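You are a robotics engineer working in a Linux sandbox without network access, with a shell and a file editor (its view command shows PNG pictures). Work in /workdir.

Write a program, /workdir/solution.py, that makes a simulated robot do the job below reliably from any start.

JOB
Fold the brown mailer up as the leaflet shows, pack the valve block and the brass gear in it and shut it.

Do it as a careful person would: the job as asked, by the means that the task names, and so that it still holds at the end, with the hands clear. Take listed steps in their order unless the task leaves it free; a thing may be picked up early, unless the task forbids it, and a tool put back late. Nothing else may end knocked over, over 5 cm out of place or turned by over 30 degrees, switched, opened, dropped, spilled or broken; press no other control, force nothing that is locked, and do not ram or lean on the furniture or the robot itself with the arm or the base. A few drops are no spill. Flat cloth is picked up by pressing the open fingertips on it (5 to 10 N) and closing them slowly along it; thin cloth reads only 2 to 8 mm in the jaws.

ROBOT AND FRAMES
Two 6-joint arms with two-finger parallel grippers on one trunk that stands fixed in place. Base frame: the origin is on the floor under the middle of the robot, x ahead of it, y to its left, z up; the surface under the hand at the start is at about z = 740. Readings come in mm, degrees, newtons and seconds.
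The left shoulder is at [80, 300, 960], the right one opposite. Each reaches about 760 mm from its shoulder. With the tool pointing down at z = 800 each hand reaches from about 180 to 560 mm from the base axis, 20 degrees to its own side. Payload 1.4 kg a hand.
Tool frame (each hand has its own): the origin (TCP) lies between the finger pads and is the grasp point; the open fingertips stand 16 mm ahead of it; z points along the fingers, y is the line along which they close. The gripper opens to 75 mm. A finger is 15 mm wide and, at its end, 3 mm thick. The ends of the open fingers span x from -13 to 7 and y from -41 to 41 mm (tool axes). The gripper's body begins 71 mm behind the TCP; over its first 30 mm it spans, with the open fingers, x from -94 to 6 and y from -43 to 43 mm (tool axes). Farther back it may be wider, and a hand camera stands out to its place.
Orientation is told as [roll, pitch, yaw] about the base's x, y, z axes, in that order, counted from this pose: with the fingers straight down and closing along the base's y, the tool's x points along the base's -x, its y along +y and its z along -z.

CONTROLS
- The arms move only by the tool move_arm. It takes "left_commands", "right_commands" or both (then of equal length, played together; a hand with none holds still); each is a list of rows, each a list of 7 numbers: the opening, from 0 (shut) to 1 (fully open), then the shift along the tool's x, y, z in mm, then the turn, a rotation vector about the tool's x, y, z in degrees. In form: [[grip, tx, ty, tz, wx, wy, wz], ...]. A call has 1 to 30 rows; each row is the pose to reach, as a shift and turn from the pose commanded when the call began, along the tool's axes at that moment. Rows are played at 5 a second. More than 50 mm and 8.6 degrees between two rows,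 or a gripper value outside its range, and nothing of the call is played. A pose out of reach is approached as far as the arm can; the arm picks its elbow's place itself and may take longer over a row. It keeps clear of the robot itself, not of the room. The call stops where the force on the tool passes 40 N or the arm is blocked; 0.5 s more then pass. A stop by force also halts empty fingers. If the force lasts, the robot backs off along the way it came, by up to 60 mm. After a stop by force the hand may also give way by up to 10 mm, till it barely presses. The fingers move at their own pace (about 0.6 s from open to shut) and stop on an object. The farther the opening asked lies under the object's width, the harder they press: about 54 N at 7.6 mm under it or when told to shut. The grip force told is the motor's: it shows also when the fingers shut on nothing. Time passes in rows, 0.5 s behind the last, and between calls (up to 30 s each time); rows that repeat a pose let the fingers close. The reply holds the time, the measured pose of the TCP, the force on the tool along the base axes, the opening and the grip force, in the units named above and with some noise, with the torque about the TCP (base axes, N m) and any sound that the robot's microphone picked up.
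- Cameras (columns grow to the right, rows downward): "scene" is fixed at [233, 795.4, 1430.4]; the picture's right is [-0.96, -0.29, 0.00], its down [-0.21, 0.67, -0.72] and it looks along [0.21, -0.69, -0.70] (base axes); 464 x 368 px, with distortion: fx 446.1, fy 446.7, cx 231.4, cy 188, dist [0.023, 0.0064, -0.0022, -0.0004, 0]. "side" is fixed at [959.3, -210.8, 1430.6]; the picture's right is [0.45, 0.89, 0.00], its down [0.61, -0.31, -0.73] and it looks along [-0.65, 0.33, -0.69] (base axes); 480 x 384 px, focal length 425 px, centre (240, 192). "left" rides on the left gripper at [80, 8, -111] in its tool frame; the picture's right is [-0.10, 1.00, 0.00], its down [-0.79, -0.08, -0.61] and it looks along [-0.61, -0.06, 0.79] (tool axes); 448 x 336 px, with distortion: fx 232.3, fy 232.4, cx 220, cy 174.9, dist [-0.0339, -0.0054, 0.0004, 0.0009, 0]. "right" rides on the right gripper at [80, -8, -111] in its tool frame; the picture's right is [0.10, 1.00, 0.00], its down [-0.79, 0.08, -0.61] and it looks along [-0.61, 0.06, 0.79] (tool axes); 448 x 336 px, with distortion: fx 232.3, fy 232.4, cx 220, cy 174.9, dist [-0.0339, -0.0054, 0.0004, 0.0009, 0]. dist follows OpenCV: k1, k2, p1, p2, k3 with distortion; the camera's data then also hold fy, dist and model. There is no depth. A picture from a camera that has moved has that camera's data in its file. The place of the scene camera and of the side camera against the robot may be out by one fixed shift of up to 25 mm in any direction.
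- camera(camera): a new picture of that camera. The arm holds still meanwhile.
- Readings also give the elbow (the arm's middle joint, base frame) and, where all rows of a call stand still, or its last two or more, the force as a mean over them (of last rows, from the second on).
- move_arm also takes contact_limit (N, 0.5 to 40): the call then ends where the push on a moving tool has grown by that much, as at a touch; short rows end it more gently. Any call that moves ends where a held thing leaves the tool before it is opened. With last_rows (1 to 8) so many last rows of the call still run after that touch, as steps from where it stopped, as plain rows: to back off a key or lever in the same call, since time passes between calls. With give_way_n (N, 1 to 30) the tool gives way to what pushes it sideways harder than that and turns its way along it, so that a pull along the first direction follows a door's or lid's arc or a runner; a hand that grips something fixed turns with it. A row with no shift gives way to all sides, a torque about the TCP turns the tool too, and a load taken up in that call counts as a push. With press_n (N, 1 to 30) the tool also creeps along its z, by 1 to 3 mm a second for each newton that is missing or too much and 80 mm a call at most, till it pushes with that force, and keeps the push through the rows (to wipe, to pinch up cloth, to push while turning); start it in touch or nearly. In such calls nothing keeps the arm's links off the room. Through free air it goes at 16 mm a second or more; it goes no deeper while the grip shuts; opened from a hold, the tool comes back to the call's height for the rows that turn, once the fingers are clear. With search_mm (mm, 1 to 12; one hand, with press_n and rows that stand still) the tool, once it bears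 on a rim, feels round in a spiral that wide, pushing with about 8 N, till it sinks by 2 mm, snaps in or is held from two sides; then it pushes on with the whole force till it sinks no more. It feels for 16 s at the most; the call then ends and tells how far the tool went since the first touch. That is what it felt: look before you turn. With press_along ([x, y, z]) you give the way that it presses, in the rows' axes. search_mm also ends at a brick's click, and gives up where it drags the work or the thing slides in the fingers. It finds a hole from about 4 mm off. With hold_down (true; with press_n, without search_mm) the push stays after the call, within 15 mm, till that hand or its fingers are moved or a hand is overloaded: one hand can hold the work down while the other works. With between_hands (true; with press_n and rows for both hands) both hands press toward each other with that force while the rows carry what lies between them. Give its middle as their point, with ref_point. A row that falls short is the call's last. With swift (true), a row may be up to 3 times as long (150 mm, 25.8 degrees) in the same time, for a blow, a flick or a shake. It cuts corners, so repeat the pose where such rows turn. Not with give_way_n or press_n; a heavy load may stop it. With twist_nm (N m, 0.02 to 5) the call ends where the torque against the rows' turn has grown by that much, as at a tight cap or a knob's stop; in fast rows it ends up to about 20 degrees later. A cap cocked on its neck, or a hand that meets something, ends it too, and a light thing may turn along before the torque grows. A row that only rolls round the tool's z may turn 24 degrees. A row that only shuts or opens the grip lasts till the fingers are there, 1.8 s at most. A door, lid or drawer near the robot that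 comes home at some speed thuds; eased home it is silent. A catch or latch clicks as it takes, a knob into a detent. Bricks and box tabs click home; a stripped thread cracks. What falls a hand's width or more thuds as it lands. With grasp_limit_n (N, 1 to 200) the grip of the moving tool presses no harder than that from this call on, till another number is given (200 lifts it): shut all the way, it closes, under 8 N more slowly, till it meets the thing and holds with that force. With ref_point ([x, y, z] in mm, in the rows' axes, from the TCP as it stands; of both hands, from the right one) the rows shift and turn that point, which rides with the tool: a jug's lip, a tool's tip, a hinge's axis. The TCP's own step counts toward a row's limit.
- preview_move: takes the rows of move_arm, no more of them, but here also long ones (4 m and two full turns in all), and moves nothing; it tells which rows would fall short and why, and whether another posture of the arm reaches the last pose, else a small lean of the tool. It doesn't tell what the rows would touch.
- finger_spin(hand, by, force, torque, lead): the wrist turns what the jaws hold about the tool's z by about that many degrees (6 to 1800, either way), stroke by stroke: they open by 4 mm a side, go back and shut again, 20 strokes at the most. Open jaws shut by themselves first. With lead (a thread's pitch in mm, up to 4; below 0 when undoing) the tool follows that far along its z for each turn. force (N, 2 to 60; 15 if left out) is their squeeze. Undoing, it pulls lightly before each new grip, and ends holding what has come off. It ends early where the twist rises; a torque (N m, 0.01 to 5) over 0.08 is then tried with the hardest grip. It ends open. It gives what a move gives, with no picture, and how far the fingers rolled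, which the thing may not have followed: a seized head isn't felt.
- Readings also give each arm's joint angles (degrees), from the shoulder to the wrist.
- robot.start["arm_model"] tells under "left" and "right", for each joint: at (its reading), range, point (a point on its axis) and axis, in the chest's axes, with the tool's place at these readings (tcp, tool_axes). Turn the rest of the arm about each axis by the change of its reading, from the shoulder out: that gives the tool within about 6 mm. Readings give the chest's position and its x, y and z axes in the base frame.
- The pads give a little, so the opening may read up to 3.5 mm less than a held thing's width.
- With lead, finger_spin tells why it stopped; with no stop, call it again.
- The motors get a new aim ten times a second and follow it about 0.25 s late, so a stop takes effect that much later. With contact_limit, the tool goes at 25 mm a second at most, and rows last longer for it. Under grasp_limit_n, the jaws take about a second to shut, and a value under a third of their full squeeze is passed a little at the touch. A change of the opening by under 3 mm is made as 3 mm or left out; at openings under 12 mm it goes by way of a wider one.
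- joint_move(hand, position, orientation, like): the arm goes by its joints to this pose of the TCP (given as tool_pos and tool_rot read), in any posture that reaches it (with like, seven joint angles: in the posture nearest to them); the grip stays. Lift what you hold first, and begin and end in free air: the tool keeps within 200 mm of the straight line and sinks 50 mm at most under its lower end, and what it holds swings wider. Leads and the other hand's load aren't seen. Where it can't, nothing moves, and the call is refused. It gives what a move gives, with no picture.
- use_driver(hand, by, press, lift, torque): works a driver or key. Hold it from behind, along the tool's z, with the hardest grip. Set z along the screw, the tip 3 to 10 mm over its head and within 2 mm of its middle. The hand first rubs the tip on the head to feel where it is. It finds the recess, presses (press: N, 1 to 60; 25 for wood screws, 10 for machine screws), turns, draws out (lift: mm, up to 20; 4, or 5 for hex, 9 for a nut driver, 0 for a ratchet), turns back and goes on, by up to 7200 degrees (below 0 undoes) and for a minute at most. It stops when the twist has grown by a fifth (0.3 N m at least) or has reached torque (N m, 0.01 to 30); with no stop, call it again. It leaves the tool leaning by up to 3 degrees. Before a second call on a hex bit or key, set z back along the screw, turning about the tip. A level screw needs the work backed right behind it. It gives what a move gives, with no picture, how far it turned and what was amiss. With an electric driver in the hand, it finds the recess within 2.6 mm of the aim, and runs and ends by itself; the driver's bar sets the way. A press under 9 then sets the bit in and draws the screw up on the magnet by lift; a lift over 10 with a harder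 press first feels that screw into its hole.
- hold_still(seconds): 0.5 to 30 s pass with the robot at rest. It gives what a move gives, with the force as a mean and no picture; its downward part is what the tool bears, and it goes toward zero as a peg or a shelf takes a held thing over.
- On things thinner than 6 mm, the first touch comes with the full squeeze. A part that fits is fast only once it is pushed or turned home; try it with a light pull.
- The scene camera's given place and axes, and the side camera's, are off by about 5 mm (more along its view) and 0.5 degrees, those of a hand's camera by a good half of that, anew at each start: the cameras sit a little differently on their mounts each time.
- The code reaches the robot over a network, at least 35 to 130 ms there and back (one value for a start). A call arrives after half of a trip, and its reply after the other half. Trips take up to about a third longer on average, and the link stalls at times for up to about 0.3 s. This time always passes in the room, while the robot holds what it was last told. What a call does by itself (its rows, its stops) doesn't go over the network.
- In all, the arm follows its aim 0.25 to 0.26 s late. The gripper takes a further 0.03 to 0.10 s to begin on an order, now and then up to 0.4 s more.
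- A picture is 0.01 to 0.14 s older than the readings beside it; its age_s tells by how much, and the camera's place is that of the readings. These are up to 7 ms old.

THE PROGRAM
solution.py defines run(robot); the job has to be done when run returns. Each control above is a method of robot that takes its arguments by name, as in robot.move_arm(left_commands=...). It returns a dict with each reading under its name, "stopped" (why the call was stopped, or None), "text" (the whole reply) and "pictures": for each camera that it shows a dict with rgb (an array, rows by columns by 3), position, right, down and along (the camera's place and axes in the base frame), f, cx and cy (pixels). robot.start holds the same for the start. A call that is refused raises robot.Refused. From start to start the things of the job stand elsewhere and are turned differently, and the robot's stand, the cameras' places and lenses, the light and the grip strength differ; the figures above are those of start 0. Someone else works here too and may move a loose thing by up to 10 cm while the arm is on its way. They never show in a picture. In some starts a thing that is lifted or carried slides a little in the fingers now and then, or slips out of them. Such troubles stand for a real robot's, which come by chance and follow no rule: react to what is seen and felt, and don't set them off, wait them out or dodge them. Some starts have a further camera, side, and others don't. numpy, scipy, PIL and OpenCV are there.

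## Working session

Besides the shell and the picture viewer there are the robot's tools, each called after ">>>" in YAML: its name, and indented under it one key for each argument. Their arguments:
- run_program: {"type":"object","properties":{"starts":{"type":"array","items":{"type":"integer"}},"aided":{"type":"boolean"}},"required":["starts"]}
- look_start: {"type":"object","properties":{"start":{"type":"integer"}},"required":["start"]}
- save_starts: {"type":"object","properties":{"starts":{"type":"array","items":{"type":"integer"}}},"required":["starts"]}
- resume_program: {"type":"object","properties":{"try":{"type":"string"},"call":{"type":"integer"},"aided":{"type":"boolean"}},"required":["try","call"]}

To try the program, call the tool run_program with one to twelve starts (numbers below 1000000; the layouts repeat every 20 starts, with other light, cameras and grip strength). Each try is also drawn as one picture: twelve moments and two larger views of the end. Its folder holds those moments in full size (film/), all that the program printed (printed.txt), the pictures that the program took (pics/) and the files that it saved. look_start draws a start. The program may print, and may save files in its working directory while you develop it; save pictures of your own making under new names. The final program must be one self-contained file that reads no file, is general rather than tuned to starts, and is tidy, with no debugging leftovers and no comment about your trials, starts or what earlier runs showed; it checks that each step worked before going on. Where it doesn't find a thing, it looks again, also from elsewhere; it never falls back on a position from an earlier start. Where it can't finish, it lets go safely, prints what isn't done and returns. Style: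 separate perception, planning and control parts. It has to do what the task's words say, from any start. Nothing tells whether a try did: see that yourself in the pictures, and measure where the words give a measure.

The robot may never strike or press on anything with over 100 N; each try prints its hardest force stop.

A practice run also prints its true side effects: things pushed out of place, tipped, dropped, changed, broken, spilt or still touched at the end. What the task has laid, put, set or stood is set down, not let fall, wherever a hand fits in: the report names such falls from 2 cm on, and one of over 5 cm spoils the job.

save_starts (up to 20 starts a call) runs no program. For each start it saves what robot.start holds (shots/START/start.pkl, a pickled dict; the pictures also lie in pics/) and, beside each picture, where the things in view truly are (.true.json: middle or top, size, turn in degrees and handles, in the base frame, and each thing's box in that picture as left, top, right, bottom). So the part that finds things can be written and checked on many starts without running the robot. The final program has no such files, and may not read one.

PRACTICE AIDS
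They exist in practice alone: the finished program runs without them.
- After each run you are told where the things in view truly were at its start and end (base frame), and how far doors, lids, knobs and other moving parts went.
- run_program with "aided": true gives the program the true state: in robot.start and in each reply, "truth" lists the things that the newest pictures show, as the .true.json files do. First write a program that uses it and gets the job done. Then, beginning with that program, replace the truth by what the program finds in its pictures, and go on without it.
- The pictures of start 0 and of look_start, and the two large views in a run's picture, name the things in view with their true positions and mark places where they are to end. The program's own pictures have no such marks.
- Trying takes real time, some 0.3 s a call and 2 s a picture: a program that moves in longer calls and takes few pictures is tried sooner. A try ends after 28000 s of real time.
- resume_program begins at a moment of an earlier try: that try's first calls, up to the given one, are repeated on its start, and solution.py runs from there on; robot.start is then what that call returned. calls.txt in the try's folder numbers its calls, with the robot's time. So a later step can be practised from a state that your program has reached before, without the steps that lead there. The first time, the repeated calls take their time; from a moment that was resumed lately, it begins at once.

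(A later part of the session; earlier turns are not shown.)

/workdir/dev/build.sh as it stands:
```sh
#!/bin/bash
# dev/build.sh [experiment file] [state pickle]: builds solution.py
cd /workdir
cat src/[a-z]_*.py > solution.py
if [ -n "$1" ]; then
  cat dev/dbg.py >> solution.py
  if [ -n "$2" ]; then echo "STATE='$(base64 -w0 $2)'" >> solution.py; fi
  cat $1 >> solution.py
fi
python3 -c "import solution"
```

>>> resume_program:
  try: "152_start156"
  call: 207
  aided: true

```text
start 156: the program ran to its end; ended at 516 s after 65 calls; force stops 0; side effects: none; picture: runs/156_start156/film.png
truly, at the start (base frame, mm): brown mailer middle [248.0, -48.0, 741.0], turned -125.0 degrees; valve block middle [316.0, 233.0, 748.0], turned 52.0 degrees; brown mailer inside top [251.0, -50.0, 743.0], turned -125.0 degrees; brass gear middle [354.0, -356.0, 748.0], turned -133.0 degrees; brown mailer left outer wall middle [323.0, 58.0, 741.0], turned to -0.0 degrees (shut 90.0, open 0.0); brown mailer left front ear middle [247.0, 100.0, 741.0], turned to -0.0 degrees (shut 90.0, open 0.0); brown mailer left wall top middle [344.0, 86.0, 741.0], turned to 0.0 degrees (shut 90.0, open 0.0); brown mailer left inner wall middle [363.0, 114.0, 741.0], turned to 0.0 degrees (shut 90.0, open 0.0); brown mailer front wall middle [176.0, 3.0, 741.0], turned to 0.0 degrees (shut 90.0, open 0.0); brown mailer right lid wing middle [326.0, -239.0, 741.0], turned to 0.0 degrees (shut 90.0, open 0.0); brown mailer left back ear middle [388.0, -1.0, 741.0], turned to 0.0 degrees (shut 90.0, open 0.0); brown mailer right back ear middle [249.0, -196.0, 741.0], turned to 0.0 degrees (shut 90.0, open 0.0); brown mailer back wall middle [320.0, -99.0, 741.0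], turned to -0.0 degrees (shut 90.0, open 0.0); brown mailer lid middle [390.0, -149.0, 741.0], turned to -0.0 degrees (shut 90.0, open 0.0); brown mailer tuck flap middle [457.0, -197.0, 741.0], turned to -0.0 degrees (shut 90.0, open 0.0); brown mailer right outer wall middle [172.0, -154.0, 741.0], turned to -0.0 degrees (shut 90.0, open 0.0)
truly, at the end (base frame, mm): brown mailer middle [379.0, -4.0, 742.0], turned -90.0 degrees; valve block middle [432.0, 393.0, 748.0], turned 0.0 degrees; brown mailer inside top [383.0, -4.0, 743.0], turned -90.0 degrees; brass gear middle [425.0, -395.0, 748.0], turned -176.0 degrees; brown mailer right inner wall middle [378.0, -203.0, 742.0], turned to 0.3 degrees (shut 90.0, open 0.0); brown mailer left inner wall middle [380.0, 195.0, 743.0], turned to 1.2 degrees (shut 90.0, open 0.0); brown mailer right front ear middle [308.0, -119.0, 772.0], turned to -35.4 degrees (shut 90.0, open 0.0); brown mailer right wall top middle [378.0, -169.0, 742.0], turned to 1.2 degrees (shut 90.0, open 0.0); brown mailer left wall top middle [380.0, 161.0, 742.0], turned to 1.1 degrees (shut 90.0, open 0.0); brown mailer left front ear middle [309.0, 112.0, 772.0], turned to -35.4 degrees (shut 90.0, open 0.0); brown mailer right outer wall middle [378.0, -134.0, 741.0], turned to -0.0 degrees (shut 90.0, open 0.0); brown mailer left outer wall middle [380.0, 126.0, 741.0], turned to -0.0 degrees (shut 90.0, open 0.0); brown mailer left back ear middle [447.0, 114.0, 771.0], turned to 21.1 degrees (shut 90.0, open 0.0); brown mailer right back ear middle [453.0, -124.0, 766.0], turned to -0.9 degrees (shut 90.0, open 0.0); brown mailer right lid wing middle [504.0, -115.0, 838.0], turned to 0.0 degrees (shut 90.0, open 0.0); brown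 mailer left lid wing middle [506.0, 106.0, 838.0], turned to 0.0 degrees (shut 90.0, open 0.0)
truly, parts that move: brown mailer left outer wall turns from 90 (shut) to 0 (open) degrees: -0 at the start, -0 to 0.8 on the way, -0 at the end; brown mailer left front ear turns from 90 (shut) to 0 (open) degrees: -0 at the start, -72.7 to -0 on the way, -35.4 at the end; brown mailer left wall top turns from 90 (shut) to 0 (open) degrees: 0 at the start, 0 to 1.3 on the way, 1.1 at the end; brown mailer left inner wall turns from 90 (shut) to 0 (open) degrees: 0 at the start, 0 to 1.3 on the way, 1.2 at the end; brown mailer front wall turns from 90 (shut) to 0 (open) degrees: 0 at the start, 0 to 159.6 on the way, 90 at the end; brown mailer right lid wing turns from 90 (shut) to 0 (open) degrees: 0 at the start, 0 to 0 on the way, 0 at the end; brown mailer left back ear turns from 90 (shut) to 0 (open) degrees: 0 at the start, 0 to 55.5 on the way, 21.1 at the end; brown mailer right back ear turns from 90 (shut) to 0 (open) degrees: 0 at the start, -1 to 0 on the way, -0.9 at the end
379.4 -3.8 y-0.3 t0 F=90? B=54? lfe=-35 lbe=21 rfe=-35
```

>>> resume_program:
  try: "152_start156"
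  call: 230
  aided: true

```text
start 156: the program ran to its end; ended at 557 s after 63 calls; force stops 0; side effects: none; picture: runs/157_start156/film.png
truly, at the start (base frame, mm): brown mailer middle [248.0, -48.0, 741.0], turned -125.0 degrees; valve block middle [316.0, 233.0, 748.0], turned 52.0 degrees; brown mailer inside top [251.0, -50.0, 743.0], turned -125.0 degrees; brass gear middle [354.0, -356.0, 748.0], turned -133.0 degrees; brown mailer left outer wall middle [323.0, 58.0, 741.0], turned to -0.0 degrees (shut 90.0, open 0.0); brown mailer left front ear middle [247.0, 100.0, 741.0], turned to -0.0 degrees (shut 90.0, open 0.0); brown mailer left wall top middle [344.0, 86.0, 741.0], turned to 0.0 degrees (shut 90.0, open 0.0); brown mailer left inner wall middle [363.0, 114.0, 741.0], turned to 0.0 degrees (shut 90.0, open 0.0); brown mailer front wall middle [176.0, 3.0, 741.0], turned to 0.0 degrees (shut 90.0, open 0.0); brown mailer right lid wing middle [326.0, -239.0, 741.0], turned to 0.0 degrees (shut 90.0, open 0.0); brown mailer left back ear middle [388.0, -1.0, 741.0], turned to 0.0 degrees (shut 90.0, open 0.0); brown mailer right back ear middle [249.0, -196.0, 741.0], turned to 0.0 degrees (shut 90.0, open 0.0); brown mailer back wall middle [320.0, -99.0, 741.0], turned to -0.0 degrees (shut 90.0, open 0.0); brown mailer lid middle [390.0, -149.0, 741.0], turned to -0.0 degrees (shut 90.0, open 0.0); brown mailer tuck flap middle [457.0, -197.0, 741.0], turned to -0.0 degrees (shut 90.0, open 0.0); brown mailer right outer wall middle [172.0, -154.0, 741.0], turned to -0.0 degrees (shut 90.0, open 0.0)
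truly, at the end (base frame, mm): brown mailer middle [373.0, -2.0, 742.0], turned -90.0 degrees; valve block middle [432.0, 393.0, 748.0], turned 0.0 degrees; brown mailer inside top [377.0, -2.0, 743.0], turned -90.0 degrees; brass gear middle [425.0, -395.0, 748.0], turned -176.0 degrees; brown mailer left inner wall middle [372.0, 197.0, 743.0], turned to 1.2 degrees (shut 90.0, open 0.0); brown mailer right inner wall middle [374.0, -201.0, 742.0], turned to 0.0 degrees (shut 90.0, open 0.0); brown mailer left wall top middle [372.0, 163.0, 742.0], turned to 1.1 degrees (shut 90.0, open 0.0); brown mailer right front ear middle [303.0, -118.0, 772.0], turned to -35.3 degrees (shut 90.0, open 0.0); brown mailer right wall top middle [374.0, -167.0, 742.0], turned to 1.2 degrees (shut 90.0, open 0.0); brown mailer left front ear middle [302.0, 113.0, 772.0], turned to -35.3 degrees (shut 90.0, open 0.0); brown mailer left outer wall middle [372.0, 128.0, 742.0], turned to 0.1 degrees (shut 90.0, open 0.0); brown mailer right outer wall middle [374.0, -132.0, 741.0], turned to -0.0 degrees (shut 90.0, open 0.0); brown mailer left back ear middle [440.0, 117.0, 771.0], turned to 20.9 degrees (shut 90.0, open 0.0); brown mailer right back ear middle [449.0, -121.0, 765.0], turned to -0.8 degrees (shut 90.0, open 0.0); brown mailer left lid wing middle [501.0, 109.0, 836.0], turned to 0.0 degrees (shut 90.0, open 0.0); brown mailer right lid wing middle [502.0, -111.0, 836.0], turned to 0.0 degrees (shut 90.0, open 0.0)
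truly, parts that move: brown mailer left outer wall turns from 90 (shut) to 0 (open) degrees: -0 at the start, -5 to 0.2 on the way, 0.1 at the end; brown mailer left front ear turns from 90 (shut) to 0 (open) degrees: -0 at the start, -35.5 to -0 on the way, -35.3 at the end; brown mailer left wall top turns from 90 (shut) to 0 (open) degrees: 0 at the start, 0 to 1.3 on the way, 1.1 at the end; brown mailer left inner wall turns from 90 (shut) to 0 (open) degrees: 0 at the start, 0 to 1.3 on the way, 1.2 at the end; brown mailer front wall turns from 90 (shut) to 0 (open) degrees: 0 at the start, 0 to 92.1 on the way, 91.2 at the end; brown mailer right lid wing turns from 90 (shut) to 0 (open) degrees: 0 at the start, 0 to 0 on the way, 0 at the end; brown mailer left back ear turns from 90 (shut) to 0 (open) degrees: 0 at the start, 0 to 28.9 on the way, 20.9 at the end; brown mailer right back ear turns from 90 (shut) to 0 (open) degrees: 0 at the start, -0.9 to 0 on the way, -0.8 at the end
373.2 -2.0 y0.0 t0 F=91? B=53? lfe=-35 lbe=21 rfe=-35
```

```bash
cd /workdir && cut -c1-170 runs/156_start156/log.txt; grep -E "slide|let_go|hold_front" runs/156_start156/trace.txt | cut -c1-150; echo; cut -c1-170 runs/157_start156/log.txt
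```

```text
  ~205 wait:2255 F=2,3 w=0,0 rfe=-36
#214 t=410 SEE0 361.2 5.0 y-0.7 t0 F=91? B=35? lfe=-36 lbe=29 rfe=-36 | err [-1.4 -0.5  0.3]  a=0.59 2s 
=== 4 back wall upright call 214 t=410
  ~217 slide_box:1562 F=4,0 w=2,0 x=318 y=-1
#229 t=436 SEE1 318.4 -0.6 y-0.3 t0 F=89? B=33? lfe=-36 lbe=29 rfe=-36 | err [-1.5 -1.3  0.3] rfe:-30/-36 a=0.57 1s 
  ~231 hold:1498 F=3,24 w=0,0 
  ~232 push_lid:1589 F=5,23 w=0,0 
  ~233 push_lid:1590 F=5,24 w=0,0 B=71 L=4
  ~234 push_lid:1590 F=3,18 w=0,0 L=7 lbe=10
  ~235 push_lid:1591 F=4,19 w=0,0 B=63 L=2 lbe=21
  ~236 push_lid:1591 F=4,18 w=0,0 B=58
  ~237 push_lid:1592 F=4,19 w=0,0 
  ~238 rest:1482 F=3,19 w=0,0 
  ~239 look_from:1822 F=5,17 w=0,0 
  ~241 look_from:1822 F=4,18 w=0,0 
  ~243 rest:1482 F=4,18 w=0,0 
  ~245 wait:2255 F=4,18 w=0,0 
#245 t=483 SEE2 317.6 -0.2 y-0.4 t0 F=89 B=57 lfe=-35? lbe=21? rfe=-35 rr=2 | err [-1.6  1.1  0.6] rfe:-30/-35 a=0.63 3s 
=== 5 END call 248 t=488
  ~250 hold_front_wall:1739 F=2,1 w=2,0 x=315
  ~251 slide_box:1562 F=2,2 w=2,0 x=379 y=-4 B=54
#263 t=514 SEE3 379.4 -3.8 y-0.3 t0 F=90? B=54? lfe=-35 lbe=21 rfe=-35 | err [-1.3 -0.5  0.1]  a=0.59 1s 
PRINT 379.4 -3.8 y-0.3 t0 F=90? B=54? lfe=-35 lbe=21 rfe=-35
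215 hold_front_wall:1738 l at=-57,25,83 err=-3.2,2.5,-1.1 ff=0,0,0 P=2,-2,0 F=3 w=36
216 hold_front_wall:1739 l at=-57,25,38 err=-0.1,1.0,-0.8 ff=0,0,0 P=1,-0,-2 F=3 w=2
217 slide_box:1562 l at=-101,20,38 err=2.2,-0.7,-0.2 ff=0,0,0 P=-3,2,3 F=4 w=2 >> x=318 y=-1
218 let_go:1507 l at=-56,25,38 err=1.3,0.2,-0.8 ff=0,0,0 P=-1,2,1 F=4 w=60
219 let_go:1508 l at=-86,25,118 err=2.3,-3.6,1.1 ff=0,0,0 P=-1,1,2 F=2 w=60
246 let_go:1504 r at=15,-154,14 err=1.8,-2.4,-2.5 ff=0,0,0 P=0,0,2 F=2 w=0
247 let_go:1505 r at=-0,-193,93 err=5.8,0.9,-2.0 ff=0,0,0 P=-0,-1,1 F=2 w=0
249 hold_front_wall:1738 l at=-56,25,83 err=-4.3,3.1,-4.1 ff=0,0,0 P=2,-2,1 F=3 w=36
250 hold_front_wall:1739 l at=-56,25,38 err=-0.9,1.0,-1.7 ff=0,0,0 P=1,-2,-2 F=2 w=2 >> x=315
251 slide_box:1562 l at=8,24,38 err=0.2,-0.3,-0.5 ff=0,0,0 P=2,-0,-1 F=2 w=2 >> x=379 y=-4 B=54
252 let_go:1507 l at=-56,25,38 err=0.2,-0.3,-0.5 ff=0,0,0 P=-0,-0,-1 F=1 w=60
253 let_go:1508 l at=-86,25,118 err=1.1,-1.4,-2.7 ff=0,0,0 P=-1,0,2 F=2 w=60

#214 t=452 SEE0 274.0 -3.0 y9.9 t0 F=89? B=35? lfe=-35 lbe=29 rfe=-35 | err [-0.7 -1.6  0.2] B:31/35 a=0.63 1s 
=== 4 back wall upright call 214 t=452
  ~216 slide_blank:1557 F=3,2 w=0,0 x=314 y=-7 yaw=-1
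#227 t=477 SEE1 314.0 -7.0 y-0.6 t0 F=89? B=35? lfe=-35 lbe=29 rfe=-35 | err [-0.6 -1.2  0.2] F:82/89 B:31/35 rfe:-30/-35 a=0.57 1s 
  ~228 hold:1497 F=4,2 w=0,0 F=81
  ~231 push_lid:1590 F=5,15 w=0,0 B=71 L=4
  ~232 push_lid:1590 F=4,18 w=0,0 L=7 lbe=10 lo=-5
  ~233 push_lid:1591 F=4,26 w=0,0 B=62 L=2 lbe=21
  ~234 push_lid:1591 F=5,25 w=0,0 B=58
  ~235 push_lid:1592 F=4,25 w=0,0 
  ~236 rest:1482 F=3,26 w=0,0 
  ~237 look_from:1822 F=4,24 w=0,0 
  ~239 look_from:1822 F=3,25 w=0,0 
  ~241 rest:1482 F=4,24 w=0,0 
  ~243 wait:2255 F=2,24 w=0,0 
#243 t=524 SEE2 313.4 -6.8 y-0.3 t0 F=82 B=57 lfe=-35? lbe=21? lo=-5? rfe=-35 rr=2 | err [-0.9  1.   0.2] lo:2/-5 rfe:-30/-35 a=0.66 2s 
  ~246 rest:1482 F=2,2 w=0,0 lo=0
=== 5 END call 246 t=529
  ~248 hold_front_wall:1739 F=3,3 w=3,0 F=90 B=55
  ~249 slide_box:1562 F=7,3 w=3,0 x=373 y=-2
#261 t=556 SEE3 373.2 -2.0 y0.0 t0 F=91? B=53? lfe=-35 lbe=21 rfe=-35 | err [-1.4 -0.5  0.4] rfe:-31/-35 a=0.60 1s 
PRINT 373.2 -2.0 y0.0 t0 F=91? B=53? lfe=-35 lbe=21 rfe=-35
```

```bash
cd /workdir && dev/build.sh && python3 dev/unused.py && cp solution.py dev/solution_158.py && cp -r src dev/src_158 && diff dev/solution_152.py solution.py
```

```text
def run 2222
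long lines 0 140
990c990
<     farthest = min(table.far - 280, 370)
---
>     farthest = np.clip(table.far - 280, 312, 370)
1220a1221,1224
> def room_at_front_wall(hand, frame):
>     return intrusion(placed(hand, frame, [on_front_wall(36)])[0], None) < -6
> 
> 
1497c1501
<     def let_go(self, hand):
---
>     def let_go(self, hand, opening=36):
1503c1507
<             self.move(hand, way, way, *[way._replace(opening=36)] * 3)
---
>             self.move(hand, way, way, *[way._replace(opening=opening)] * 3)
1556c1560
<         """One hand takes the front wall and slides the box to a frame."""
---
>         """One hand takes the front wall and slides the box to a frame; it leaves wide open, as a touch could tip the box."""
1560c1564
<         self.let_go(hand)
---
>         self.let_go(hand, 60)
2049c2053
<             if self.angles["front"] > 65:
---
>             if self.angles["front"] > 65 and room_at_front_wall("left", self.mailer.frame):
```

>>> run_program:
  starts: [176,162,164,165,170,174,175,177,178,163,169,173]
  aided: false

```text
start 176: the program ran to its end; ended at 1103 s after 521 calls; force stops 0; side effects: none; picture: runs/158_start176/film.png
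truly, at the start (base frame, mm): brown mailer middle [248.0, -48.0, 741.0], turned -125.0 degrees; valve block middle [316.0, 233.0, 748.0], turned 52.0 degrees; brown mailer inside top [251.0, -50.0, 743.0], turned -125.0 degrees; brass gear middle [354.0, -356.0, 748.0], turned -133.0 degrees; brown mailer left outer wall middle [323.0, 58.0, 741.0], turned to -0.0 degrees (shut 90.0, open 0.0); brown mailer left front ear middle [247.0, 100.0, 741.0], turned to -0.0 degrees (shut 90.0, open 0.0); brown mailer left wall top middle [344.0, 86.0, 741.0], turned to 0.0 degrees (shut 90.0, open 0.0); brown mailer left inner wall middle [363.0, 114.0, 741.0], turned to 0.0 degrees (shut 90.0, open 0.0); brown mailer front wall middle [176.0, 3.0, 741.0], turned to 0.0 degrees (shut 90.0, open 0.0); brown mailer left back ear middle [388.0, -1.0, 741.0], turned to 0.0 degrees (shut 90.0, open 0.0); brown mailer back wall middle [320.0, -99.0, 741.0], turned to -0.0 degrees (shut 90.0, open 0.0); brown mailer left lid wing middle [454.0, -60.0, 741.0], turned to 0.0 degrees (shut 90.0, open 0.0); brown mailer right front ear middle [108.0, -95.0, 741.0], turned to -0.0 degrees (shut 90.0, open 0.0); brown mailer right outer wall middle [172.0, -154.0, 741.0], turned to -0.0 degrees (shut 90.0, open 0.0); brown mailer lid middle [390.0, -149.0, 741.0], turned to -0.0 degrees (shut 90.0, open 0.0); brown mailer right back ear middle [249.0, -196.0, 741.0], turned to 0.0 degrees (shut 90.0, open 0.0)
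truly, at the end (base frame, mm): brown mailer middle [377.0, 0.0, 741.0], turned -87.0 degrees; valve block middle [378.0, 37.0, 751.0], turned 2.0 degrees; brown mailer inside top [381.0, 0.0, 743.0], turned -87.0 degrees; brass gear middle [375.0, -32.0, 751.0], turned 169.0 degrees; brown mailer left wall top middle [373.0, 95.0, 805.0], turned to 89.6 degrees (shut 90.0, open 0.0); brown mailer right wall top middle [381.0, -95.0, 805.0], turned to 88.8 degrees (shut 90.0, open 0.0); brown mailer left front ear middle [341.0, 94.0, 772.0], turned to 89.5 degrees (shut 90.0, open 0.0); brown mailer right front ear middle [349.0, -96.0, 772.0], turned to 89.5 degrees (shut 90.0, open 0.0); brown mailer left outer wall middle [373.0, 98.0, 773.0], turned to 89.6 degrees (shut 90.0, open 0.0); brown mailer right outer wall middle [381.0, -99.0, 773.0], turned to 89.6 degrees (shut 90.0, open 0.0); brown mailer left inner wall middle [373.0, 91.0, 774.0], turned to 89.7 degrees (shut 90.0, open 0.0); brown mailer left lid wing middle [374.0, 87.0, 779.0], turned to 89.1 degrees (shut 90.0, open 0.0); brown mailer right inner wall middle [381.0, -91.0, 774.0], turned to 90.6 degrees (shut 90.0, open 0.0); brown mailer right lid wing middle [382.0, -86.0, 779.0], turned to 91.8 degrees (shut 90.0, open 0.0); brown mailer left back ear middle [404.0, 96.0, 771.0], turned to 89.5 degrees (shut 90.0, open 0.0); brown mailer right back ear middle [412.0, -94.0, 771.0], turned to 89.5 degrees (shut 90.0, open 0.0)
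truly, parts that move: brown mailer left outer wall turns from 90 (shut) to 0 (open) degrees: -0 at the start, -4.7 to 90.4 on the way, 89.6 at the end; brown mailer left front ear turns from 90 (shut) to 0 (open) degrees: -0 at the start, -69.1 to 172 on the way, 89.5 at the end; brown mailer left wall top turns from 90 (shut) to 0 (open) degrees: 0 at the start, 0 to 98.6 on the way, 89.6 at the end; brown mailer left inner wall turns from 90 (shut) to 0 (open) degrees: 0 at the start, 0 to 107.6 on the way, 89.7 at the end; brown mailer front wall turns from 90 (shut) to 0 (open) degrees: 0 at the start, 0 to 158.5 on the way, 89.2 at the end; brown mailer left back ear turns from 90 (shut) to 0 (open) degrees: 0 at the start, 0 to 157.6 on the way, 89.5 at the end; brown mailer back wall turns from 90 (shut) to 0 (open) degrees: -0 at the start, -0 to 91.2 on the way, 91.2 at the end; brown mailer left lid wing turns from 90 (shut) to 0 (open) degrees: 0 at the start, -1 to 168.7 on the way, 89.1 at the end

start 162: the program ran to its end; ended at 1102 s after 525 calls; force stops 0; side effects: none; picture: runs/158_start162/film.png
truly, at the start (base frame, mm): brown mailer middle [318.0, -28.0, 741.0], turned -102.0 degrees; valve block middle [434.0, 268.0, 748.0], turned 17.0 degrees; brown mailer inside top [322.0, -29.0, 743.0], turned -102.0 degrees; brass gear middle [431.0, -402.0, 748.0], turned 163.0 degrees; brown mailer left outer wall middle [344.0, 100.0, 741.0], turned to -0.0 degrees (shut 90.0, open 0.0); brown mailer left wall top middle [351.0, 134.0, 741.0], turned to 0.0 degrees (shut 90.0, open 0.0); brown mailer left front ear middle [257.0, 107.0, 741.0], turned to -0.0 degrees (shut 90.0, open 0.0); brown mailer left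 inner wall middle [358.0, 167.0, 741.0], turned to 0.0 degrees (shut 90.0, open 0.0); brown mailer right outer wall middle [292.0, -155.0, 741.0], turned to -0.0 degrees (shut 90.0, open 0.0); brown mailer left back ear middle [427.0, 72.0, 741.0], turned to 0.0 degrees (shut 90.0, open 0.0); brown mailer right wall top middle [285.0, -189.0, 741.0], turned to 0.0 degrees (shut 90.0, open 0.0); brown mailer right inner wall middle [278.0, -223.0, 741.0], turned to 0.0 degrees (shut 90.0, open 0.0); brown mailer right back ear middle [379.0, -163.0, 741.0], turned to 0.0 degrees (shut 90.0, open 0.0); brown mailer right front ear middle [209.0, -128.0, 741.0], turned to -0.0 degrees (shut 90.0, open 0.0); brown mailer front wall middle [232.0, -10.0, 741.0], turned to 0.0 degrees (shut 90.0, open 0.0); brown mailer back wall middle [404.0, -46.0, 741.0], turned to -0.0 degrees (shut 90.0, open 0.0)
truly, at the end (base frame, mm): brown mailer middle [374.0, 0.0, 741.0], turned -89.0 degrees; valve block middle [372.0, 35.0, 751.0], turned 1.0 degrees; brown mailer inside top [378.0, 0.0, 743.0], turned -89.0 degrees; brass gear middle [372.0, -34.0, 751.0], turned 149.0 degrees; brown mailer left wall top middle [371.0, 95.0, 805.0], turned to 89.6 degrees (shut 90.0, open 0.0); brown mailer right wall top middle [376.0, -95.0, 804.0], turned to 90.8 degrees (shut 90.0, open 0.0); brown mailer left front ear middle [339.0, 94.0, 772.0], turned to 89.5 degrees (shut 90.0, open 0.0); brown mailer right front ear middle [344.0, -96.0, 772.0], turned to 89.5 degrees (shut 90.0, open 0.0); brown mailer left outer wall middle [371.0, 99.0, 773.0], turned to 89.6 degrees (shut 90.0, open 0.0); brown mailer right outer wall middle [376.0, -98.0, 773.0], turned to 89.6 degrees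 (shut 90.0, open 0.0); brown mailer left inner wall middle [371.0, 91.0, 774.0], turned to 89.7 degrees (shut 90.0, open 0.0); brown mailer left lid wing middle [372.0, 86.0, 779.0], turned to 92.3 degrees (shut 90.0, open 0.0); brown mailer right lid wing middle [377.0, -87.0, 779.0], turned to 89.0 degrees (shut 90.0, open 0.0); brown mailer right inner wall middle [376.0, -91.0, 773.0], turned to 88.6 degrees (shut 90.0, open 0.0); brown mailer left back ear middle [402.0, 96.0, 771.0], turned to 89.5 degrees (shut 90.0, open 0.0); brown mailer right back ear middle [407.0, -94.0, 771.0], turned to 89.5 degrees (shut 90.0, open 0.0)
truly, parts that move: brown mailer left outer wall turns from 90 (shut) to 0 (open) degrees: -0 at the start, -4.6 to 90.4 on the way, 89.6 at the end; brown mailer left wall top turns from 90 (shut) to 0 (open) degrees: 0 at the start, 0 to 92.4 on the way, 89.6 at the end; brown mailer left front ear turns from 90 (shut) to 0 (open) degrees: -0 at the start, -68.3 to 172 on the way, 89.5 at the end; brown mailer left inner wall turns from 90 (shut) to 0 (open) degrees: 0 at the start, 0 to 107.1 on the way, 89.7 at the end; brown mailer right outer wall turns from 90 (shut) to 0 (open) degrees: -0 at the start, -0 to 90.4 on the way, 89.6 at the end; brown mailer left back ear turns from 90 (shut) to 0 (open) degrees: 0 at the start, 0 to 158.9 on the way, 89.5 at the end; brown mailer right wall top turns from 90 (shut) to 0 (open) degrees: 0 at the start, 0 to 97 on the way, 90.8 at the end; brown mailer right inner wall turns from 90 (shut) to 0 (open) degrees: 0 at the start, 0 to 107.1 on the way, 88.6 at the end
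packing the valve block: the valve block has been moved

start 164: the program ran to its end; ended at 1195 s after 571 calls; force stops 0; side effects: none; picture: runs/158_start164/film.png
truly, at the start (base frame, mm): brown mailer middle [257.0, 134.0, 741.0], turned -85.0 degrees; valve block middle [409.0, 345.0, 748.0], turned -142.0 degrees; brown mailer inside top [261.0, 134.0, 743.0], turned -85.0 degrees; brass gear middle [310.0, -195.0, 748.0], turned 54.0 degrees; brown mailer right wall top middle [271.0, -30.0, 741.0], turned to 0.0 degrees (shut 90.0, open 0.0); brown mailer right outer wall middle [268.0, 4.0, 741.0], turned to -0.0 degrees (shut 90.0, open 0.0); brown mailer right inner wall middle [274.0, -64.0, 741.0], turned to 0.0 degrees (shut 90.0, open 0.0); brown mailer right back ear middle [354.0, 22.0, 741.0], turned to 0.0 degrees (shut 90.0, open 0.0); brown mailer right front ear middle [181.0, 7.0, 741.0], turned to -0.0 degrees (shut 90.0, open 0.0); brown mailer right lid wing middle [441.0, 39.0, 741.0], turned to 0.0 degrees (shut 90.0, open 0.0); brown mailer back wall middle [345.0, 141.0, 741.0], turned to -0.0 degrees (shut 90.0, open 0.0); brown mailer front wall middle [170.0, 126.0, 741.0], turned to 0.0 degrees (shut 90.0, open 0.0); brown mailer lid middle [431.0, 149.0, 741.0], turned to -0.0 degrees (shut 90.0, open 0.0); brown mailer left inner wall middle [240.0, 332.0, 741.0], turned to 0.0 degrees (shut 90.0, open 0.0); brown mailer left outer wall middle [246.0, 263.0, 741.0], turned to -0.0 degrees (shut 90.0, open 0.0); brown mailer left back ear middle [333.0, 261.0, 741.0], turned to 0.0 degrees (shut 90.0, open 0.0)
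truly, at the end (base frame, mm): brown mailer middle [374.0, -4.0, 741.0], turned -89.0 degrees; brown mailer right wall top middle [375.0, -99.0, 804.0], turned to 90.5 degrees (shut 90.0, open 0.0); brown mailer left wall top middle [373.0, 91.0, 805.0], turned to 89.8 degrees (shut 90.0, open 0.0); brown mailer right outer wall middle [375.0, -102.0, 773.0], turned to 89.6 degrees (shut 90.0, open 0.0); brown mailer right inner wall middle [375.0, -95.0, 773.0], turned to 88.8 degrees (shut 90.0, open 0.0); brown mailer right lid wing middle [376.0, -91.0, 779.0], turned to 90.5 degrees (shut 90.0, open 0.0); brown mailer left outer wall middle [372.0, 95.0, 773.0], turned to 89.6 degrees (shut 90.0, open 0.0); brown mailer left lid wing middle [373.0, 84.0, 779.0], turned to 89.0 degrees (shut 90.0, open 0.0); brown mailer left inner wall middle [373.0, 88.0, 774.0], turned to 89.6 degrees (shut 90.0, open 0.0); brown mailer left back ear middle [403.0, 92.0, 771.0], turned to 89.5 degrees (shut 90.0, open 0.0); brown mailer lid middle [374.0, -4.0, 802.0], turned to 91.0 degrees (shut 90.0, open 0.0); brown mailer front wall middle [317.0, -5.0, 773.0], turned to 89.2 degrees (shut 90.0, open 0.0); brown mailer tuck flap middle [320.0, -5.0, 772.0], turned to 88.6 degrees (shut 90.0, open 0.0); brown mailer back wall middle [430.0, -3.0, 773.0], turned to 91.2 degrees (shut 90.0, open 0.0); leaflet middle [692.0, 222.0, 873.0], turned -93.0 degrees
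truly, parts that move: brown mailer right wall top turns from 90 (shut) to 0 (open) degrees: 0 at the start, 0 to 96.9 on the way, 90.5 at the end; brown mailer right outer wall turns from 90 (shut) to 0 (open) degrees: -0 at the start, -0.2 to 90.4 on the way, 89.6 at the end; brown mailer right inner wall turns from 90 (shut) to 0 (open) degrees: 0 at the start, 0 to 107.2 on the way, 88.8 at the end; brown mailer right back ear turns from 90 (shut) to 0 (open) degrees: 0 at the start, -0.9 to 167.1 on the way, 89.5 at the end; brown mailer right front ear turns from 90 (shut) to 0 (open) degrees: -0 at the start, -71.8 to 172 on the way, 89.5 at the end; brown mailer right lid wing turns from 90 (shut) to 0 (open) degrees: 0 at the start, -1.3 to 166.3 on the way, 90.5 at the end; brown mailer back wall turns from 90 (shut) to 0 (open) degrees: -0 at the start, -0 to 121.3 on the way, 91.2 at the end; brown mailer front wall turns from 90 (shut) to 0 (open) degrees: 0 at the start, 0 to 159.4 on the way, 89.2 at the end

start 165: the program ran to its end; ended at 1180 s after 532 calls; force stops 0; side effects: none; picture: runs/158_start165/film.png
truly, at the start (base frame, mm): brown mailer middle [380.0, 133.0, 741.0], turned -96.0 degrees; valve block middle [459.0, 413.0, 748.0], turned 98.0 degrees; brown mailer inside top [384.0, 133.0, 743.0], turned -96.0 degrees; brass gear middle [537.0, -122.0, 748.0], turned -171.0 degrees; brown mailer left front ear middle [307.0, 262.0, 741.0], turned to -0.0 degrees (shut 90.0, open 0.0); brown mailer left wall top middle [399.0, 297.0, 741.0], turned to 0.0 degrees (shut 90.0, open 0.0); brown mailer left outer wall middle [395.0, 263.0, 741.0], turned to -0.0 degrees (shut 90.0, open 0.0); brown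 mailer left inner wall middle [402.0, 331.0, 741.0], turned to 0.0 degrees (shut 90.0, open 0.0); brown mailer front wall middle [293.0, 143.0, 741.0], turned to 0.0 degrees (shut 90.0, open 0.0); brown mailer left back ear middle [480.0, 243.0, 741.0], turned to 0.0 degrees (shut 90.0, open 0.0); brown mailer back wall middle [468.0, 124.0, 741.0], turned to -0.0 degrees (shut 90.0, open 0.0); brown mailer left lid wing middle [566.0, 224.0, 741.0], turned to 0.0 degrees (shut 90.0, open 0.0); brown mailer right front ear middle [281.0, 24.0, 741.0], turned to -0.0 degrees (shut 90.0, open 0.0); brown mailer right outer wall middle [366.0, 4.0, 741.0], turned to -0.0 degrees (shut 90.0, open 0.0); brown mailer lid middle [554.0, 114.0, 741.0], turned to -0.0 degrees (shut 90.0, open 0.0); brown mailer right inner wall middle [359.0, -64.0, 741.0], turned to 0.0 degrees (shut 90.0, open 0.0)
truly, at the end (base frame, mm): brown mailer middle [383.0, -2.0, 741.0], turned -91.0 degrees; valve block middle [380.0, 34.0, 751.0], turned 179.0 degrees; brass gear middle [376.0, -33.0, 751.0], turned 158.0 degrees; brown mailer right wall top middle [381.0, -97.0, 804.0], turned to 90.8 degrees (shut 90.0, open 0.0); brown mailer left wall top middle [384.0, 93.0, 805.0], turned to 90.3 degrees (shut 90.0, open 0.0); brown mailer right front ear middle [349.0, -97.0, 772.0], turned to 89.5 degrees (shut 90.0, open 0.0); brown mailer left front ear middle [353.0, 94.0, 772.0], turned to 89.5 degrees (shut 90.0, open 0.0); brown mailer right outer wall middle [381.0, -101.0, 773.0], turned to 89.6 degrees (shut 90.0, open 0.0); brown mailer left outer wall middle [384.0, 96.0, 773.0], turned to 89.6 degrees (shut 90.0, open 0.0); brown mailer right inner wall middle [381.0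, -94.0, 773.0], turned to 88.6 degrees (shut 90.0, open 0.0); brown mailer right lid wing middle [382.0, -89.0, 779.0], turned to 90.3 degrees (shut 90.0, open 0.0); brown mailer left inner wall middle [384.0, 89.0, 773.0], turned to 89.0 degrees (shut 90.0, open 0.0); brown mailer left lid wing middle [385.0, 84.0, 779.0], turned to 91.0 degrees (shut 90.0, open 0.0); brown mailer right back ear middle [412.0, -98.0, 771.0], turned to 89.5 degrees (shut 90.0, open 0.0); brown mailer left back ear middle [415.0, 92.0, 771.0], turned to 89.5 degrees (shut 90.0, open 0.0); brown mailer lid middle [383.0, -2.0, 802.0], turned to 91.1 degrees (shut 90.0, open 0.0)
truly, parts that move: brown mailer left front ear turns from 90 (shut) to 0 (open) degrees: -0 at the start, -69.6 to 172 on the way, 89.5 at the end; brown mailer left wall top turns from 90 (shut) to 0 (open) degrees: 0 at the start, 0 to 98.5 on the way, 90.3 at the end; brown mailer left outer wall turns from 90 (shut) to 0 (open) degrees: -0 at the start, -0 to 90.4 on the way, 89.6 at the end; brown mailer left inner wall turns from 90 (shut) to 0 (open) degrees: 0 at the start, 0 to 107.9 on the way, 89 at the end; brown mailer front wall turns from 90 (shut) to 0 (open) degrees: 0 at the start, 0 to 158.7 on the way, 89.2 at the end; brown mailer left back ear turns from 90 (shut) to 0 (open) degrees: 0 at the start, 0 to 160.1 on the way, 89.5 at the end; brown mailer back wall turns from 90 (shut) to 0 (open) degrees: -0 at the start, -0 to 91.2 on the way, 91.2 at the end; brown mailer left lid wing turns from 90 (shut) to 0 (open) degrees: 0 at the start, 0 to 170.6 on the way, 91 at the end
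locking the left side: there is no room for the hand
locking the left side: there is no room for the hand
locking the left side: there is no room for the hand

start 170: the program ran to its end; ended at 1144 s after 521 calls; force stops 0; side effects: none; picture: runs/158_start170/film.png
truly, at the start (base frame, mm): brown mailer middle [377.0, -39.0, 741.0], turned -95.0 degrees; valve block middle [492.0, 306.0, 748.0], turned -61.0 degrees; brown mailer inside top [381.0, -40.0, 743.0], turned -95.0 degrees; brass gear middle [624.0, -239.0, 748.0], turned 40.0 degrees; brown mailer right inner wall middle [358.0, -238.0, 741.0], turned to 0.0 degrees (shut 90.0, open 0.0); brown mailer right wall top middle [362.0, -204.0, 741.0], turned to 0.0 degrees (shut 90.0, open 0.0); brown mailer left inner wall middle [395.0, 159.0, 741.0], turned to 0.0 degrees (shut 90.0, open 0.0); brown mailer right outer wall middle [365.0, -169.0, 741.0], turned to -0.0 degrees (shut 90.0, open 0.0); brown mailer right front ear middle [279.0, -151.0, 741.0], turned to -0.0 degrees (shut 90.0, open 0.0); brown mailer right back ear middle [452.0, -167.0, 741.0], turned to 0.0 degrees (shut 90.0, open 0.0)
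truly, at the end (base frame, mm): brown mailer middle [369.0, -6.0, 741.0], turned -87.0 degrees; valve block middle [367.0, 28.0, 751.0], turned 2.0 degrees; brown mailer inside top [373.0, -6.0, 743.0], turned -87.0 degrees; brass gear middle [369.0, -37.0, 751.0], turned 14.0 degrees; brown mailer right wall top middle [373.0, -101.0, 804.0], turned to 91.2 degrees (shut 90.0, open 0.0); brown mailer left wall top middle [364.0, 89.0, 805.0], turned to 90.3 degrees (shut 90.0, open 0.0); brown mailer right front ear middle [341.0, -102.0, 772.0], turned to 89.5 degrees (shut 90.0, open 0.0); brown mailer right outer wall middle [373.0, -104.0, 773.0], turned to 89.6 degrees (shut 90.0, open 0.0); brown mailer left front ear middle [332.0, 88.0, 772.0], turned to 89.5 degrees (shut 90.0, open 0.0); brown mailer left outer wall middle [364.0, 93.0, 773.0], turned to 89.6 degrees (shut 90.0, open 0.0); brown mailer right inner wall middle [373.0, -97.0, 773.0], turned to 88.2 degrees (shut 90.0, open 0.0); brown mailer left inner wall middle [364.0, 85.0, 773.0], turned to 89.1 degrees (shut 90.0, open 0.0); brown mailer left lid wing middle [365.0, 81.0, 779.0], turned to 90.8 degrees (shut 90.0, open 0.0); brown mailer right back ear middle [404.0, -99.0, 771.0], turned to 89.5 degrees (shut 90.0, open 0.0); brown mailer left back ear middle [395.0, 91.0, 771.0], turned to 89.5 degrees (shut 90.0, open 0.0); brown mailer lid middle [369.0, -6.0, 802.0], turned to 91.2 degrees (shut 90.0, open 0.0)
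truly, parts that move: brown mailer right inner wall turns from 90 (shut) to 0 (open) degrees: 0 at the start, 0 to 107.5 on the way, 88.2 at the end; brown mailer right wall top turns from 90 (shut) to 0 (open) degrees: 0 at the start, 0 to 95.2 on the way, 91.2 at the end; brown mailer left inner wall turns from 90 (shut) to 0 (open) degrees: 0 at the start, 0 to 108.3 on the way, 89.1 at the end; brown mailer right outer wall turns from 90 (shut) to 0 (open) degrees: -0 at the start, -0.1 to 90.4 on the way, 89.6 at the end; brown mailer right front ear turns from 90 (shut) to 0 (open) degrees: -0 at the start, -72 to 172 on the way, 89.5 at the end; brown mailer right back ear turns from 90 (shut) to 0 (open) degrees: 0 at the start, -0.9 to 169.6 on the way, 89.5 at the end; brown mailer left wall top turns from 90 (shut) to 0 (open) degrees: 0 at the start, 0 to 96.7 on the way, 90.3 at the end; brown mailer left front ear turns from 90 (shut) to 0 (open) degrees: -0 at the start, -72 to 172 on the way, 89.5 at the end

start 174: the program ran to its end; ended at 1183 s after 553 calls; force stops 0; side effects: none; picture: runs/158_start174/film.png
truly, at the start (base frame, mm): brown mailer middle [300.0, 126.0, 741.0], turned -103.0 degrees; valve block middle [460.0, 272.0, 748.0], turned 169.0 degrees; brown mailer inside top [304.0, 125.0, 743.0], turned -103.0 degrees; brass gear middle [510.0, -121.0, 748.0], turned -79.0 degrees; brown mailer left inner wall middle [344.0, 320.0, 741.0], turned to 0.0 degrees (shut 90.0, open 0.0); brown mailer left wall top middle [337.0, 287.0, 741.0], turned to 0.0 degrees (shut 90.0, open 0.0); brown mailer left outer wall middle [329.0, 253.0, 741.0], turned to -0.0 degrees (shut 90.0, open 0.0); brown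 mailer left back ear middle [411.0, 224.0, 741.0], turned to 0.0 degrees (shut 90.0, open 0.0); brown mailer left front ear middle [242.0, 262.0, 741.0], turned to -0.0 degrees (shut 90.0, open 0.0); brown mailer left lid wing middle [495.0, 195.0, 741.0], turned to 0.0 degrees (shut 90.0, open 0.0); brown mailer back wall middle [386.0, 107.0, 741.0], turned to -0.0 degrees (shut 90.0, open 0.0); brown mailer front wall middle [215.0, 146.0, 741.0], turned to 0.0 degrees (shut 90.0, open 0.0); brown mailer lid middle [470.0, 88.0, 741.0], turned to -0.0 degrees (shut 90.0, open 0.0); brown mailer tuck flap middle [551.0, 69.0, 741.0], turned to -0.0 degrees (shut 90.0, open 0.0); brown mailer right back ear middle [358.0, -10.0, 741.0], turned to 0.0 degrees (shut 90.0, open 0.0); brown mailer right outer wall middle [272.0, -1.0, 741.0], turned to -0.0 degrees (shut 90.0, open 0.0)
truly, at the end (base frame, mm): brown mailer middle [367.0, -8.0, 741.0], turned -87.0 degrees; valve block middle [364.0, 30.0, 751.0], turned -177.0 degrees; brown mailer inside top [371.0, -7.0, 743.0], turned -87.0 degrees; brass gear middle [367.0, -39.0, 751.0], turned -106.0 degrees; brown mailer right wall top middle [372.0, -103.0, 804.0], turned to 91.1 degrees (shut 90.0, open 0.0); brown mailer left wall top middle [362.0, 88.0, 805.0], turned to 89.8 degrees (shut 90.0, open 0.0); brown mailer right front ear middle [340.0, -104.0, 772.0], turned to 89.5 degrees (shut 90.0, open 0.0); brown mailer right outer wall middle [372.0, -106.0, 773.0], turned to 89.6 degrees (shut 90.0, open 0.0); brown mailer right inner wall middle [372.0, -99.0, 773.0], turned to 88.2 degrees (shut 90.0, open 0.0); brown mailer right lid wing middle [372.0, -94.0, 779.0], turned to 90.3 degrees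 (shut 90.0, open 0.0); brown mailer left outer wall middle [362.0, 91.0, 773.0], turned to 89.6 degrees (shut 90.0, open 0.0); brown mailer left front ear middle [330.0, 86.0, 772.0], turned to 89.5 degrees (shut 90.0, open 0.0); brown mailer right back ear middle [403.0, -101.0, 771.0], turned to 89.5 degrees (shut 90.0, open 0.0); brown mailer left inner wall middle [362.0, 84.0, 774.0], turned to 89.5 degrees (shut 90.0, open 0.0); brown mailer left lid wing middle [363.0, 79.0, 779.0], turned to 90.5 degrees (shut 90.0, open 0.0); brown mailer left back ear middle [393.0, 89.0, 771.0], turned to 89.5 degrees (shut 90.0, open 0.0)
truly, parts that move: brown mailer left inner wall turns from 90 (shut) to 0 (open) degrees: 0 at the start, 0 to 107.2 on the way, 89.5 at the end; brown mailer left wall top turns from 90 (shut) to 0 (open) degrees: 0 at the start, 0 to 92.9 on the way, 89.8 at the end; brown mailer left outer wall turns from 90 (shut) to 0 (open) degrees: -0 at the start, -4.2 to 90.4 on the way, 89.6 at the end; brown mailer left back ear turns from 90 (shut) to 0 (open) degrees: 0 at the start, 0 to 158 on the way, 89.5 at the end; brown mailer left front ear turns from 90 (shut) to 0 (open) degrees: -0 at the start, -70 to 172 on the way, 89.5 at the end; brown mailer left lid wing turns from 90 (shut) to 0 (open) degrees: 0 at the start, 0 to 172 on the way, 90.5 at the end; brown mailer back wall turns from 90 (shut) to 0 (open) degrees: -0 at the start, -0 to 91.2 on the way, 91.2 at the end; brown mailer front wall turns from 90 (shut) to 0 (open) degrees: 0 at the start, 0 to 158.9 on the way, 89.2 at the end

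start 175: the program ran to its end; ended at 1180 s after 554 calls; force stops 0; side effects: none; picture: runs/158_start175/film.png
truly, at the start (base frame, mm): brown mailer middle [385.0, 164.0, 741.0], turned -119.0 degrees; valve block middle [617.0, 371.0, 748.0], turned -82.0 degrees; brown mailer inside top [389.0, 162.0, 743.0], turned -119.0 degrees; brass gear middle [583.0, -223.0, 748.0], turned -127.0 degrees; brown mailer left front ear middle [367.0, 311.0, 741.0], turned to -0.0 degrees (shut 90.0, open 0.0); brown mailer left inner wall middle [481.0, 339.0, 741.0], turned to 0.0 degrees (shut 90.0, open 0.0); brown mailer front wall middle [308.0, 207.0, 741.0], turned to 0.0 degrees (shut 90.0, open 0.0); brown mailer left wall top middle [465.0, 309.0, 741.0], turned to 0.0 degrees (shut 90.0, open 0.0); brown mailer left outer wall middle [448.0, 278.0, 741.0], turned to -0.0 degrees (shut 90.0, open 0.0)
truly, at the end (base frame, mm): brown mailer middle [373.0, 1.0, 741.0], turned -88.0 degrees; valve block middle [372.0, 36.0, 751.0], turned 2.0 degrees; brown mailer left wall top middle [369.0, 96.0, 804.0], turned to 90.5 degrees (shut 90.0, open 0.0); brown mailer right wall top middle [376.0, -94.0, 804.0], turned to 91.1 degrees (shut 90.0, open 0.0); brown mailer right front ear middle [344.0, -95.0, 772.0], turned to 89.5 degrees (shut 90.0, open 0.0); brown mailer left front ear middle [337.0, 95.0, 772.0], turned to 89.5 degrees (shut 90.0, open 0.0); brown mailer left outer wall middle [369.0, 100.0, 773.0], turned to 89.6 degrees (shut 90.0, open 0.0); brown mailer right outer wall middle [376.0, -97.0, 773.0], turned to 89.6 degrees (shut 90.0, open 0.0); brown mailer left inner wall middle [369.0, 93.0, 773.0],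 turned to 88.9 degrees (shut 90.0, open 0.0); brown mailer left lid wing middle [370.0, 87.0, 779.0], turned to 91.8 degrees (shut 90.0, open 0.0); brown mailer right inner wall middle [376.0, -90.0, 773.0], turned to 88.2 degrees (shut 90.0, open 0.0); brown mailer right lid wing middle [377.0, -86.0, 779.0], turned to 89.8 degrees (shut 90.0, open 0.0); brown mailer left back ear middle [400.0, 97.0, 771.0], turned to 89.5 degrees (shut 90.0, open 0.0); brown mailer lid middle [373.0, 1.0, 802.0], turned to 91.1 degrees (shut 90.0, open 0.0); brown mailer front wall middle [316.0, -1.0, 773.0], turned to 89.2 degrees (shut 90.0, open 0.0); brown mailer tuck flap middle [319.0, -1.0, 772.0], turned to 88.5 degrees (shut 90.0, open 0.0)
truly, parts that move: brown mailer left front ear turns from 90 (shut) to 0 (open) degrees: -0 at the start, -69.9 to 172 on the way, 89.5 at the end; brown mailer left inner wall turns from 90 (shut) to 0 (open) degrees: 0 at the start, 0 to 103 on the way, 88.9 at the end; brown mailer front wall turns from 90 (shut) to 0 (open) degrees: 0 at the start, 0 to 158.9 on the way, 89.2 at the end; brown mailer left wall top turns from 90 (shut) to 0 (open) degrees: 0 at the start, 0 to 98.6 on the way, 90.5 at the end; brown mailer left outer wall turns from 90 (shut) to 0 (open) degrees: -0 at the start, -4.8 to 90.4 on the way, 89.6 at the end; brown mailer right front ear turns from 90 (shut) to 0 (open) degrees: -0 at the start, -69.9 to 172 on the way, 89.5 at the end; brown mailer left back ear turns from 90 (shut) to 0 (open) degrees: 0 at the start, 0 to 157.5 on the way, 89.5 at the end; brown mailer back wall turns from 90 (shut) to 0 (open) degrees: -0 at the start, -0 to 91.3 on the way, 91.2 at the end

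start 177: the program ran to its end; ended at 1098 s after 510 calls; force stops 0; side effects: none; picture: runs/158_start177/film.png
truly, at the start (base frame, mm): brown mailer middle [379.0, 4.0, 741.0], turned -98.0 degrees; valve block middle [484.0, 325.0, 748.0], turned -75.0 degrees; brown mailer inside top [383.0, 3.0, 743.0], turned -98.0 degrees; brass gear middle [558.0, -288.0, 748.0], turned 89.0 degrees; brown mailer right inner wall middle [351.0, -194.0, 741.0], turned to 0.0 degrees (shut 90.0, open 0.0); brown mailer left inner wall middle [406.0, 201.0, 741.0], turned to 0.0 degrees (shut 90.0, open 0.0); brown mailer right wall top middle [356.0, -160.0, 741.0], turned to 0.0 degrees (shut 90.0, open 0.0); brown mailer left wall top middle [402.0, 167.0, 741.0], turned to 0.0 degrees (shut 90.0, open 0.0); brown mailer left front ear middle [310.0, 135.0, 741.0], turned to -0.0 degrees (shut 90.0, open 0.0); brown mailer right outer wall middle [360.0, -125.0, 741.0], turned to -0.0 degrees (shut 90.0, open 0.0); brown mailer right front ear middle [276.0, -103.0, 741.0], turned to -0.0 degrees (shut 90.0, open 0.0); brown mailer left outer wall middle [397.0, 132.0, 741.0], turned to -0.0 degrees (shut 90.0, open 0.0)
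truly, at the end (base frame, mm): brown mailer middle [366.0, 0.0, 741.0], turned -85.0 degrees; valve block middle [365.0, 34.0, 751.0], turned 4.0 degrees; brown mailer inside top [370.0, 0.0, 743.0], turned -85.0 degrees; brass gear middle [364.0, -31.0, 751.0], turned 65.0 degrees; brown mailer left wall top middle [358.0, 94.0, 805.0], turned to 89.6 degrees (shut 90.0, open 0.0); brown mailer right wall top middle [374.0, -95.0, 804.0], turned to 91.4 degrees (shut 90.0, open 0.0); brown mailer right front ear middle [342.0, -98.0, 772.0], turned to 89.5 degrees (shut 90.0, open 0.0); brown mailer left outer wall middle [358.0, 98.0, 773.0], turned to 89.6 degrees (shut 90.0, open 0.0); brown mailer left front ear middle [326.0, 92.0, 772.0], turned to 89.5 degrees (shut 90.0, open 0.0); brown mailer right outer wall middle [374.0, -99.0, 773.0], turned to 89.6 degrees (shut 90.0, open 0.0); brown mailer left inner wall middle [358.0, 91.0, 774.0], turned to 89.8 degrees (shut 90.0, open 0.0); brown mailer left lid wing middle [359.0, 86.0, 779.0], turned to 90.5 degrees (shut 90.0, open 0.0); brown mailer right inner wall middle [374.0, -91.0, 773.0], turned to 88.0 degrees (shut 90.0, open 0.0); brown mailer left back ear middle [389.0, 97.0, 771.0], turned to 89.5 degrees (shut 90.0, open 0.0); brown mailer right lid wing middle [374.0, -86.0, 779.0], turned to 91.6 degrees (shut 90.0, open 0.0); brown mailer right back ear middle [405.0, -93.0, 771.0], turned to 89.5 degrees (shut 90.0, open 0.0)
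truly, parts that move: brown mailer right inner wall turns from 90 (shut) to 0 (open) degrees: 0 at the start, 0 to 107.1 on the way, 88 at the end; brown mailer left inner wall turns from 90 (shut) to 0 (open) degrees: 0 at the start, 0 to 110.2 on the way, 89.8 at the end; brown mailer right wall top turns from 90 (shut) to 0 (open) degrees: 0 at the start, 0 to 96.6 on the way, 91.4 at the end; brown mailer left wall top turns from 90 (shut) to 0 (open) degrees: 0 at the start, 0 to 98.1 on the way, 89.6 at the end; brown mailer left front ear turns from 90 (shut) to 0 (open) degrees: -0 at the start, -70.2 to 172 on the way, 89.5 at the end; brown mailer right outer wall turns from 90 (shut) to 0 (open) degrees: -0 at the start, -0.1 to 90.4 on the way, 89.6 at the end; brown mailer right front ear turns from 90 (shut) to 0 (open) degrees: -0 at the start, -70.2 to 172 on the way, 89.5 at the end; brown mailer left outer wall turns from 90 (shut) to 0 (open) degrees: -0 at the start, -5.2 to 90.4 on the way, 89.6 at the end

start 178: the program ran to its end; ended at 1107 s after 501 calls; force stops 0; side effects: none; picture: runs/158_start178/film.png
truly, at the start (base frame, mm): brown mailer middle [430.0, 82.0, 741.0], turned -82.0 degrees; valve block middle [481.0, 479.0, 748.0], turned -95.0 degrees; brown mailer inside top [434.0, 83.0, 743.0], turned -82.0 degrees; brass gear middle [488.0, -265.0, 748.0], turned -96.0 degrees; brown mailer left inner wall middle [403.0, 280.0, 741.0], turned to 0.0 degrees (shut 90.0, open 0.0); brown mailer left wall top middle [408.0, 246.0, 741.0], turned to 0.0 degrees (shut 90.0, open 0.0); brown mailer right inner wall middle [457.0, -115.0, 741.0], turned to 0.0 degrees (shut 90.0, open 0.0); brown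 mailer left outer wall middle [413.0, 211.0, 741.0], turned to -0.0 degrees (shut 90.0, open 0.0); brown mailer left front ear middle [328.0, 189.0, 741.0], turned to -0.0 degrees (shut 90.0, open 0.0); brown mailer right wall top middle [452.0, -81.0, 741.0], turned to 0.0 degrees (shut 90.0, open 0.0); brown mailer right front ear middle [360.0, -48.0, 741.0], turned to -0.0 degrees (shut 90.0, open 0.0)
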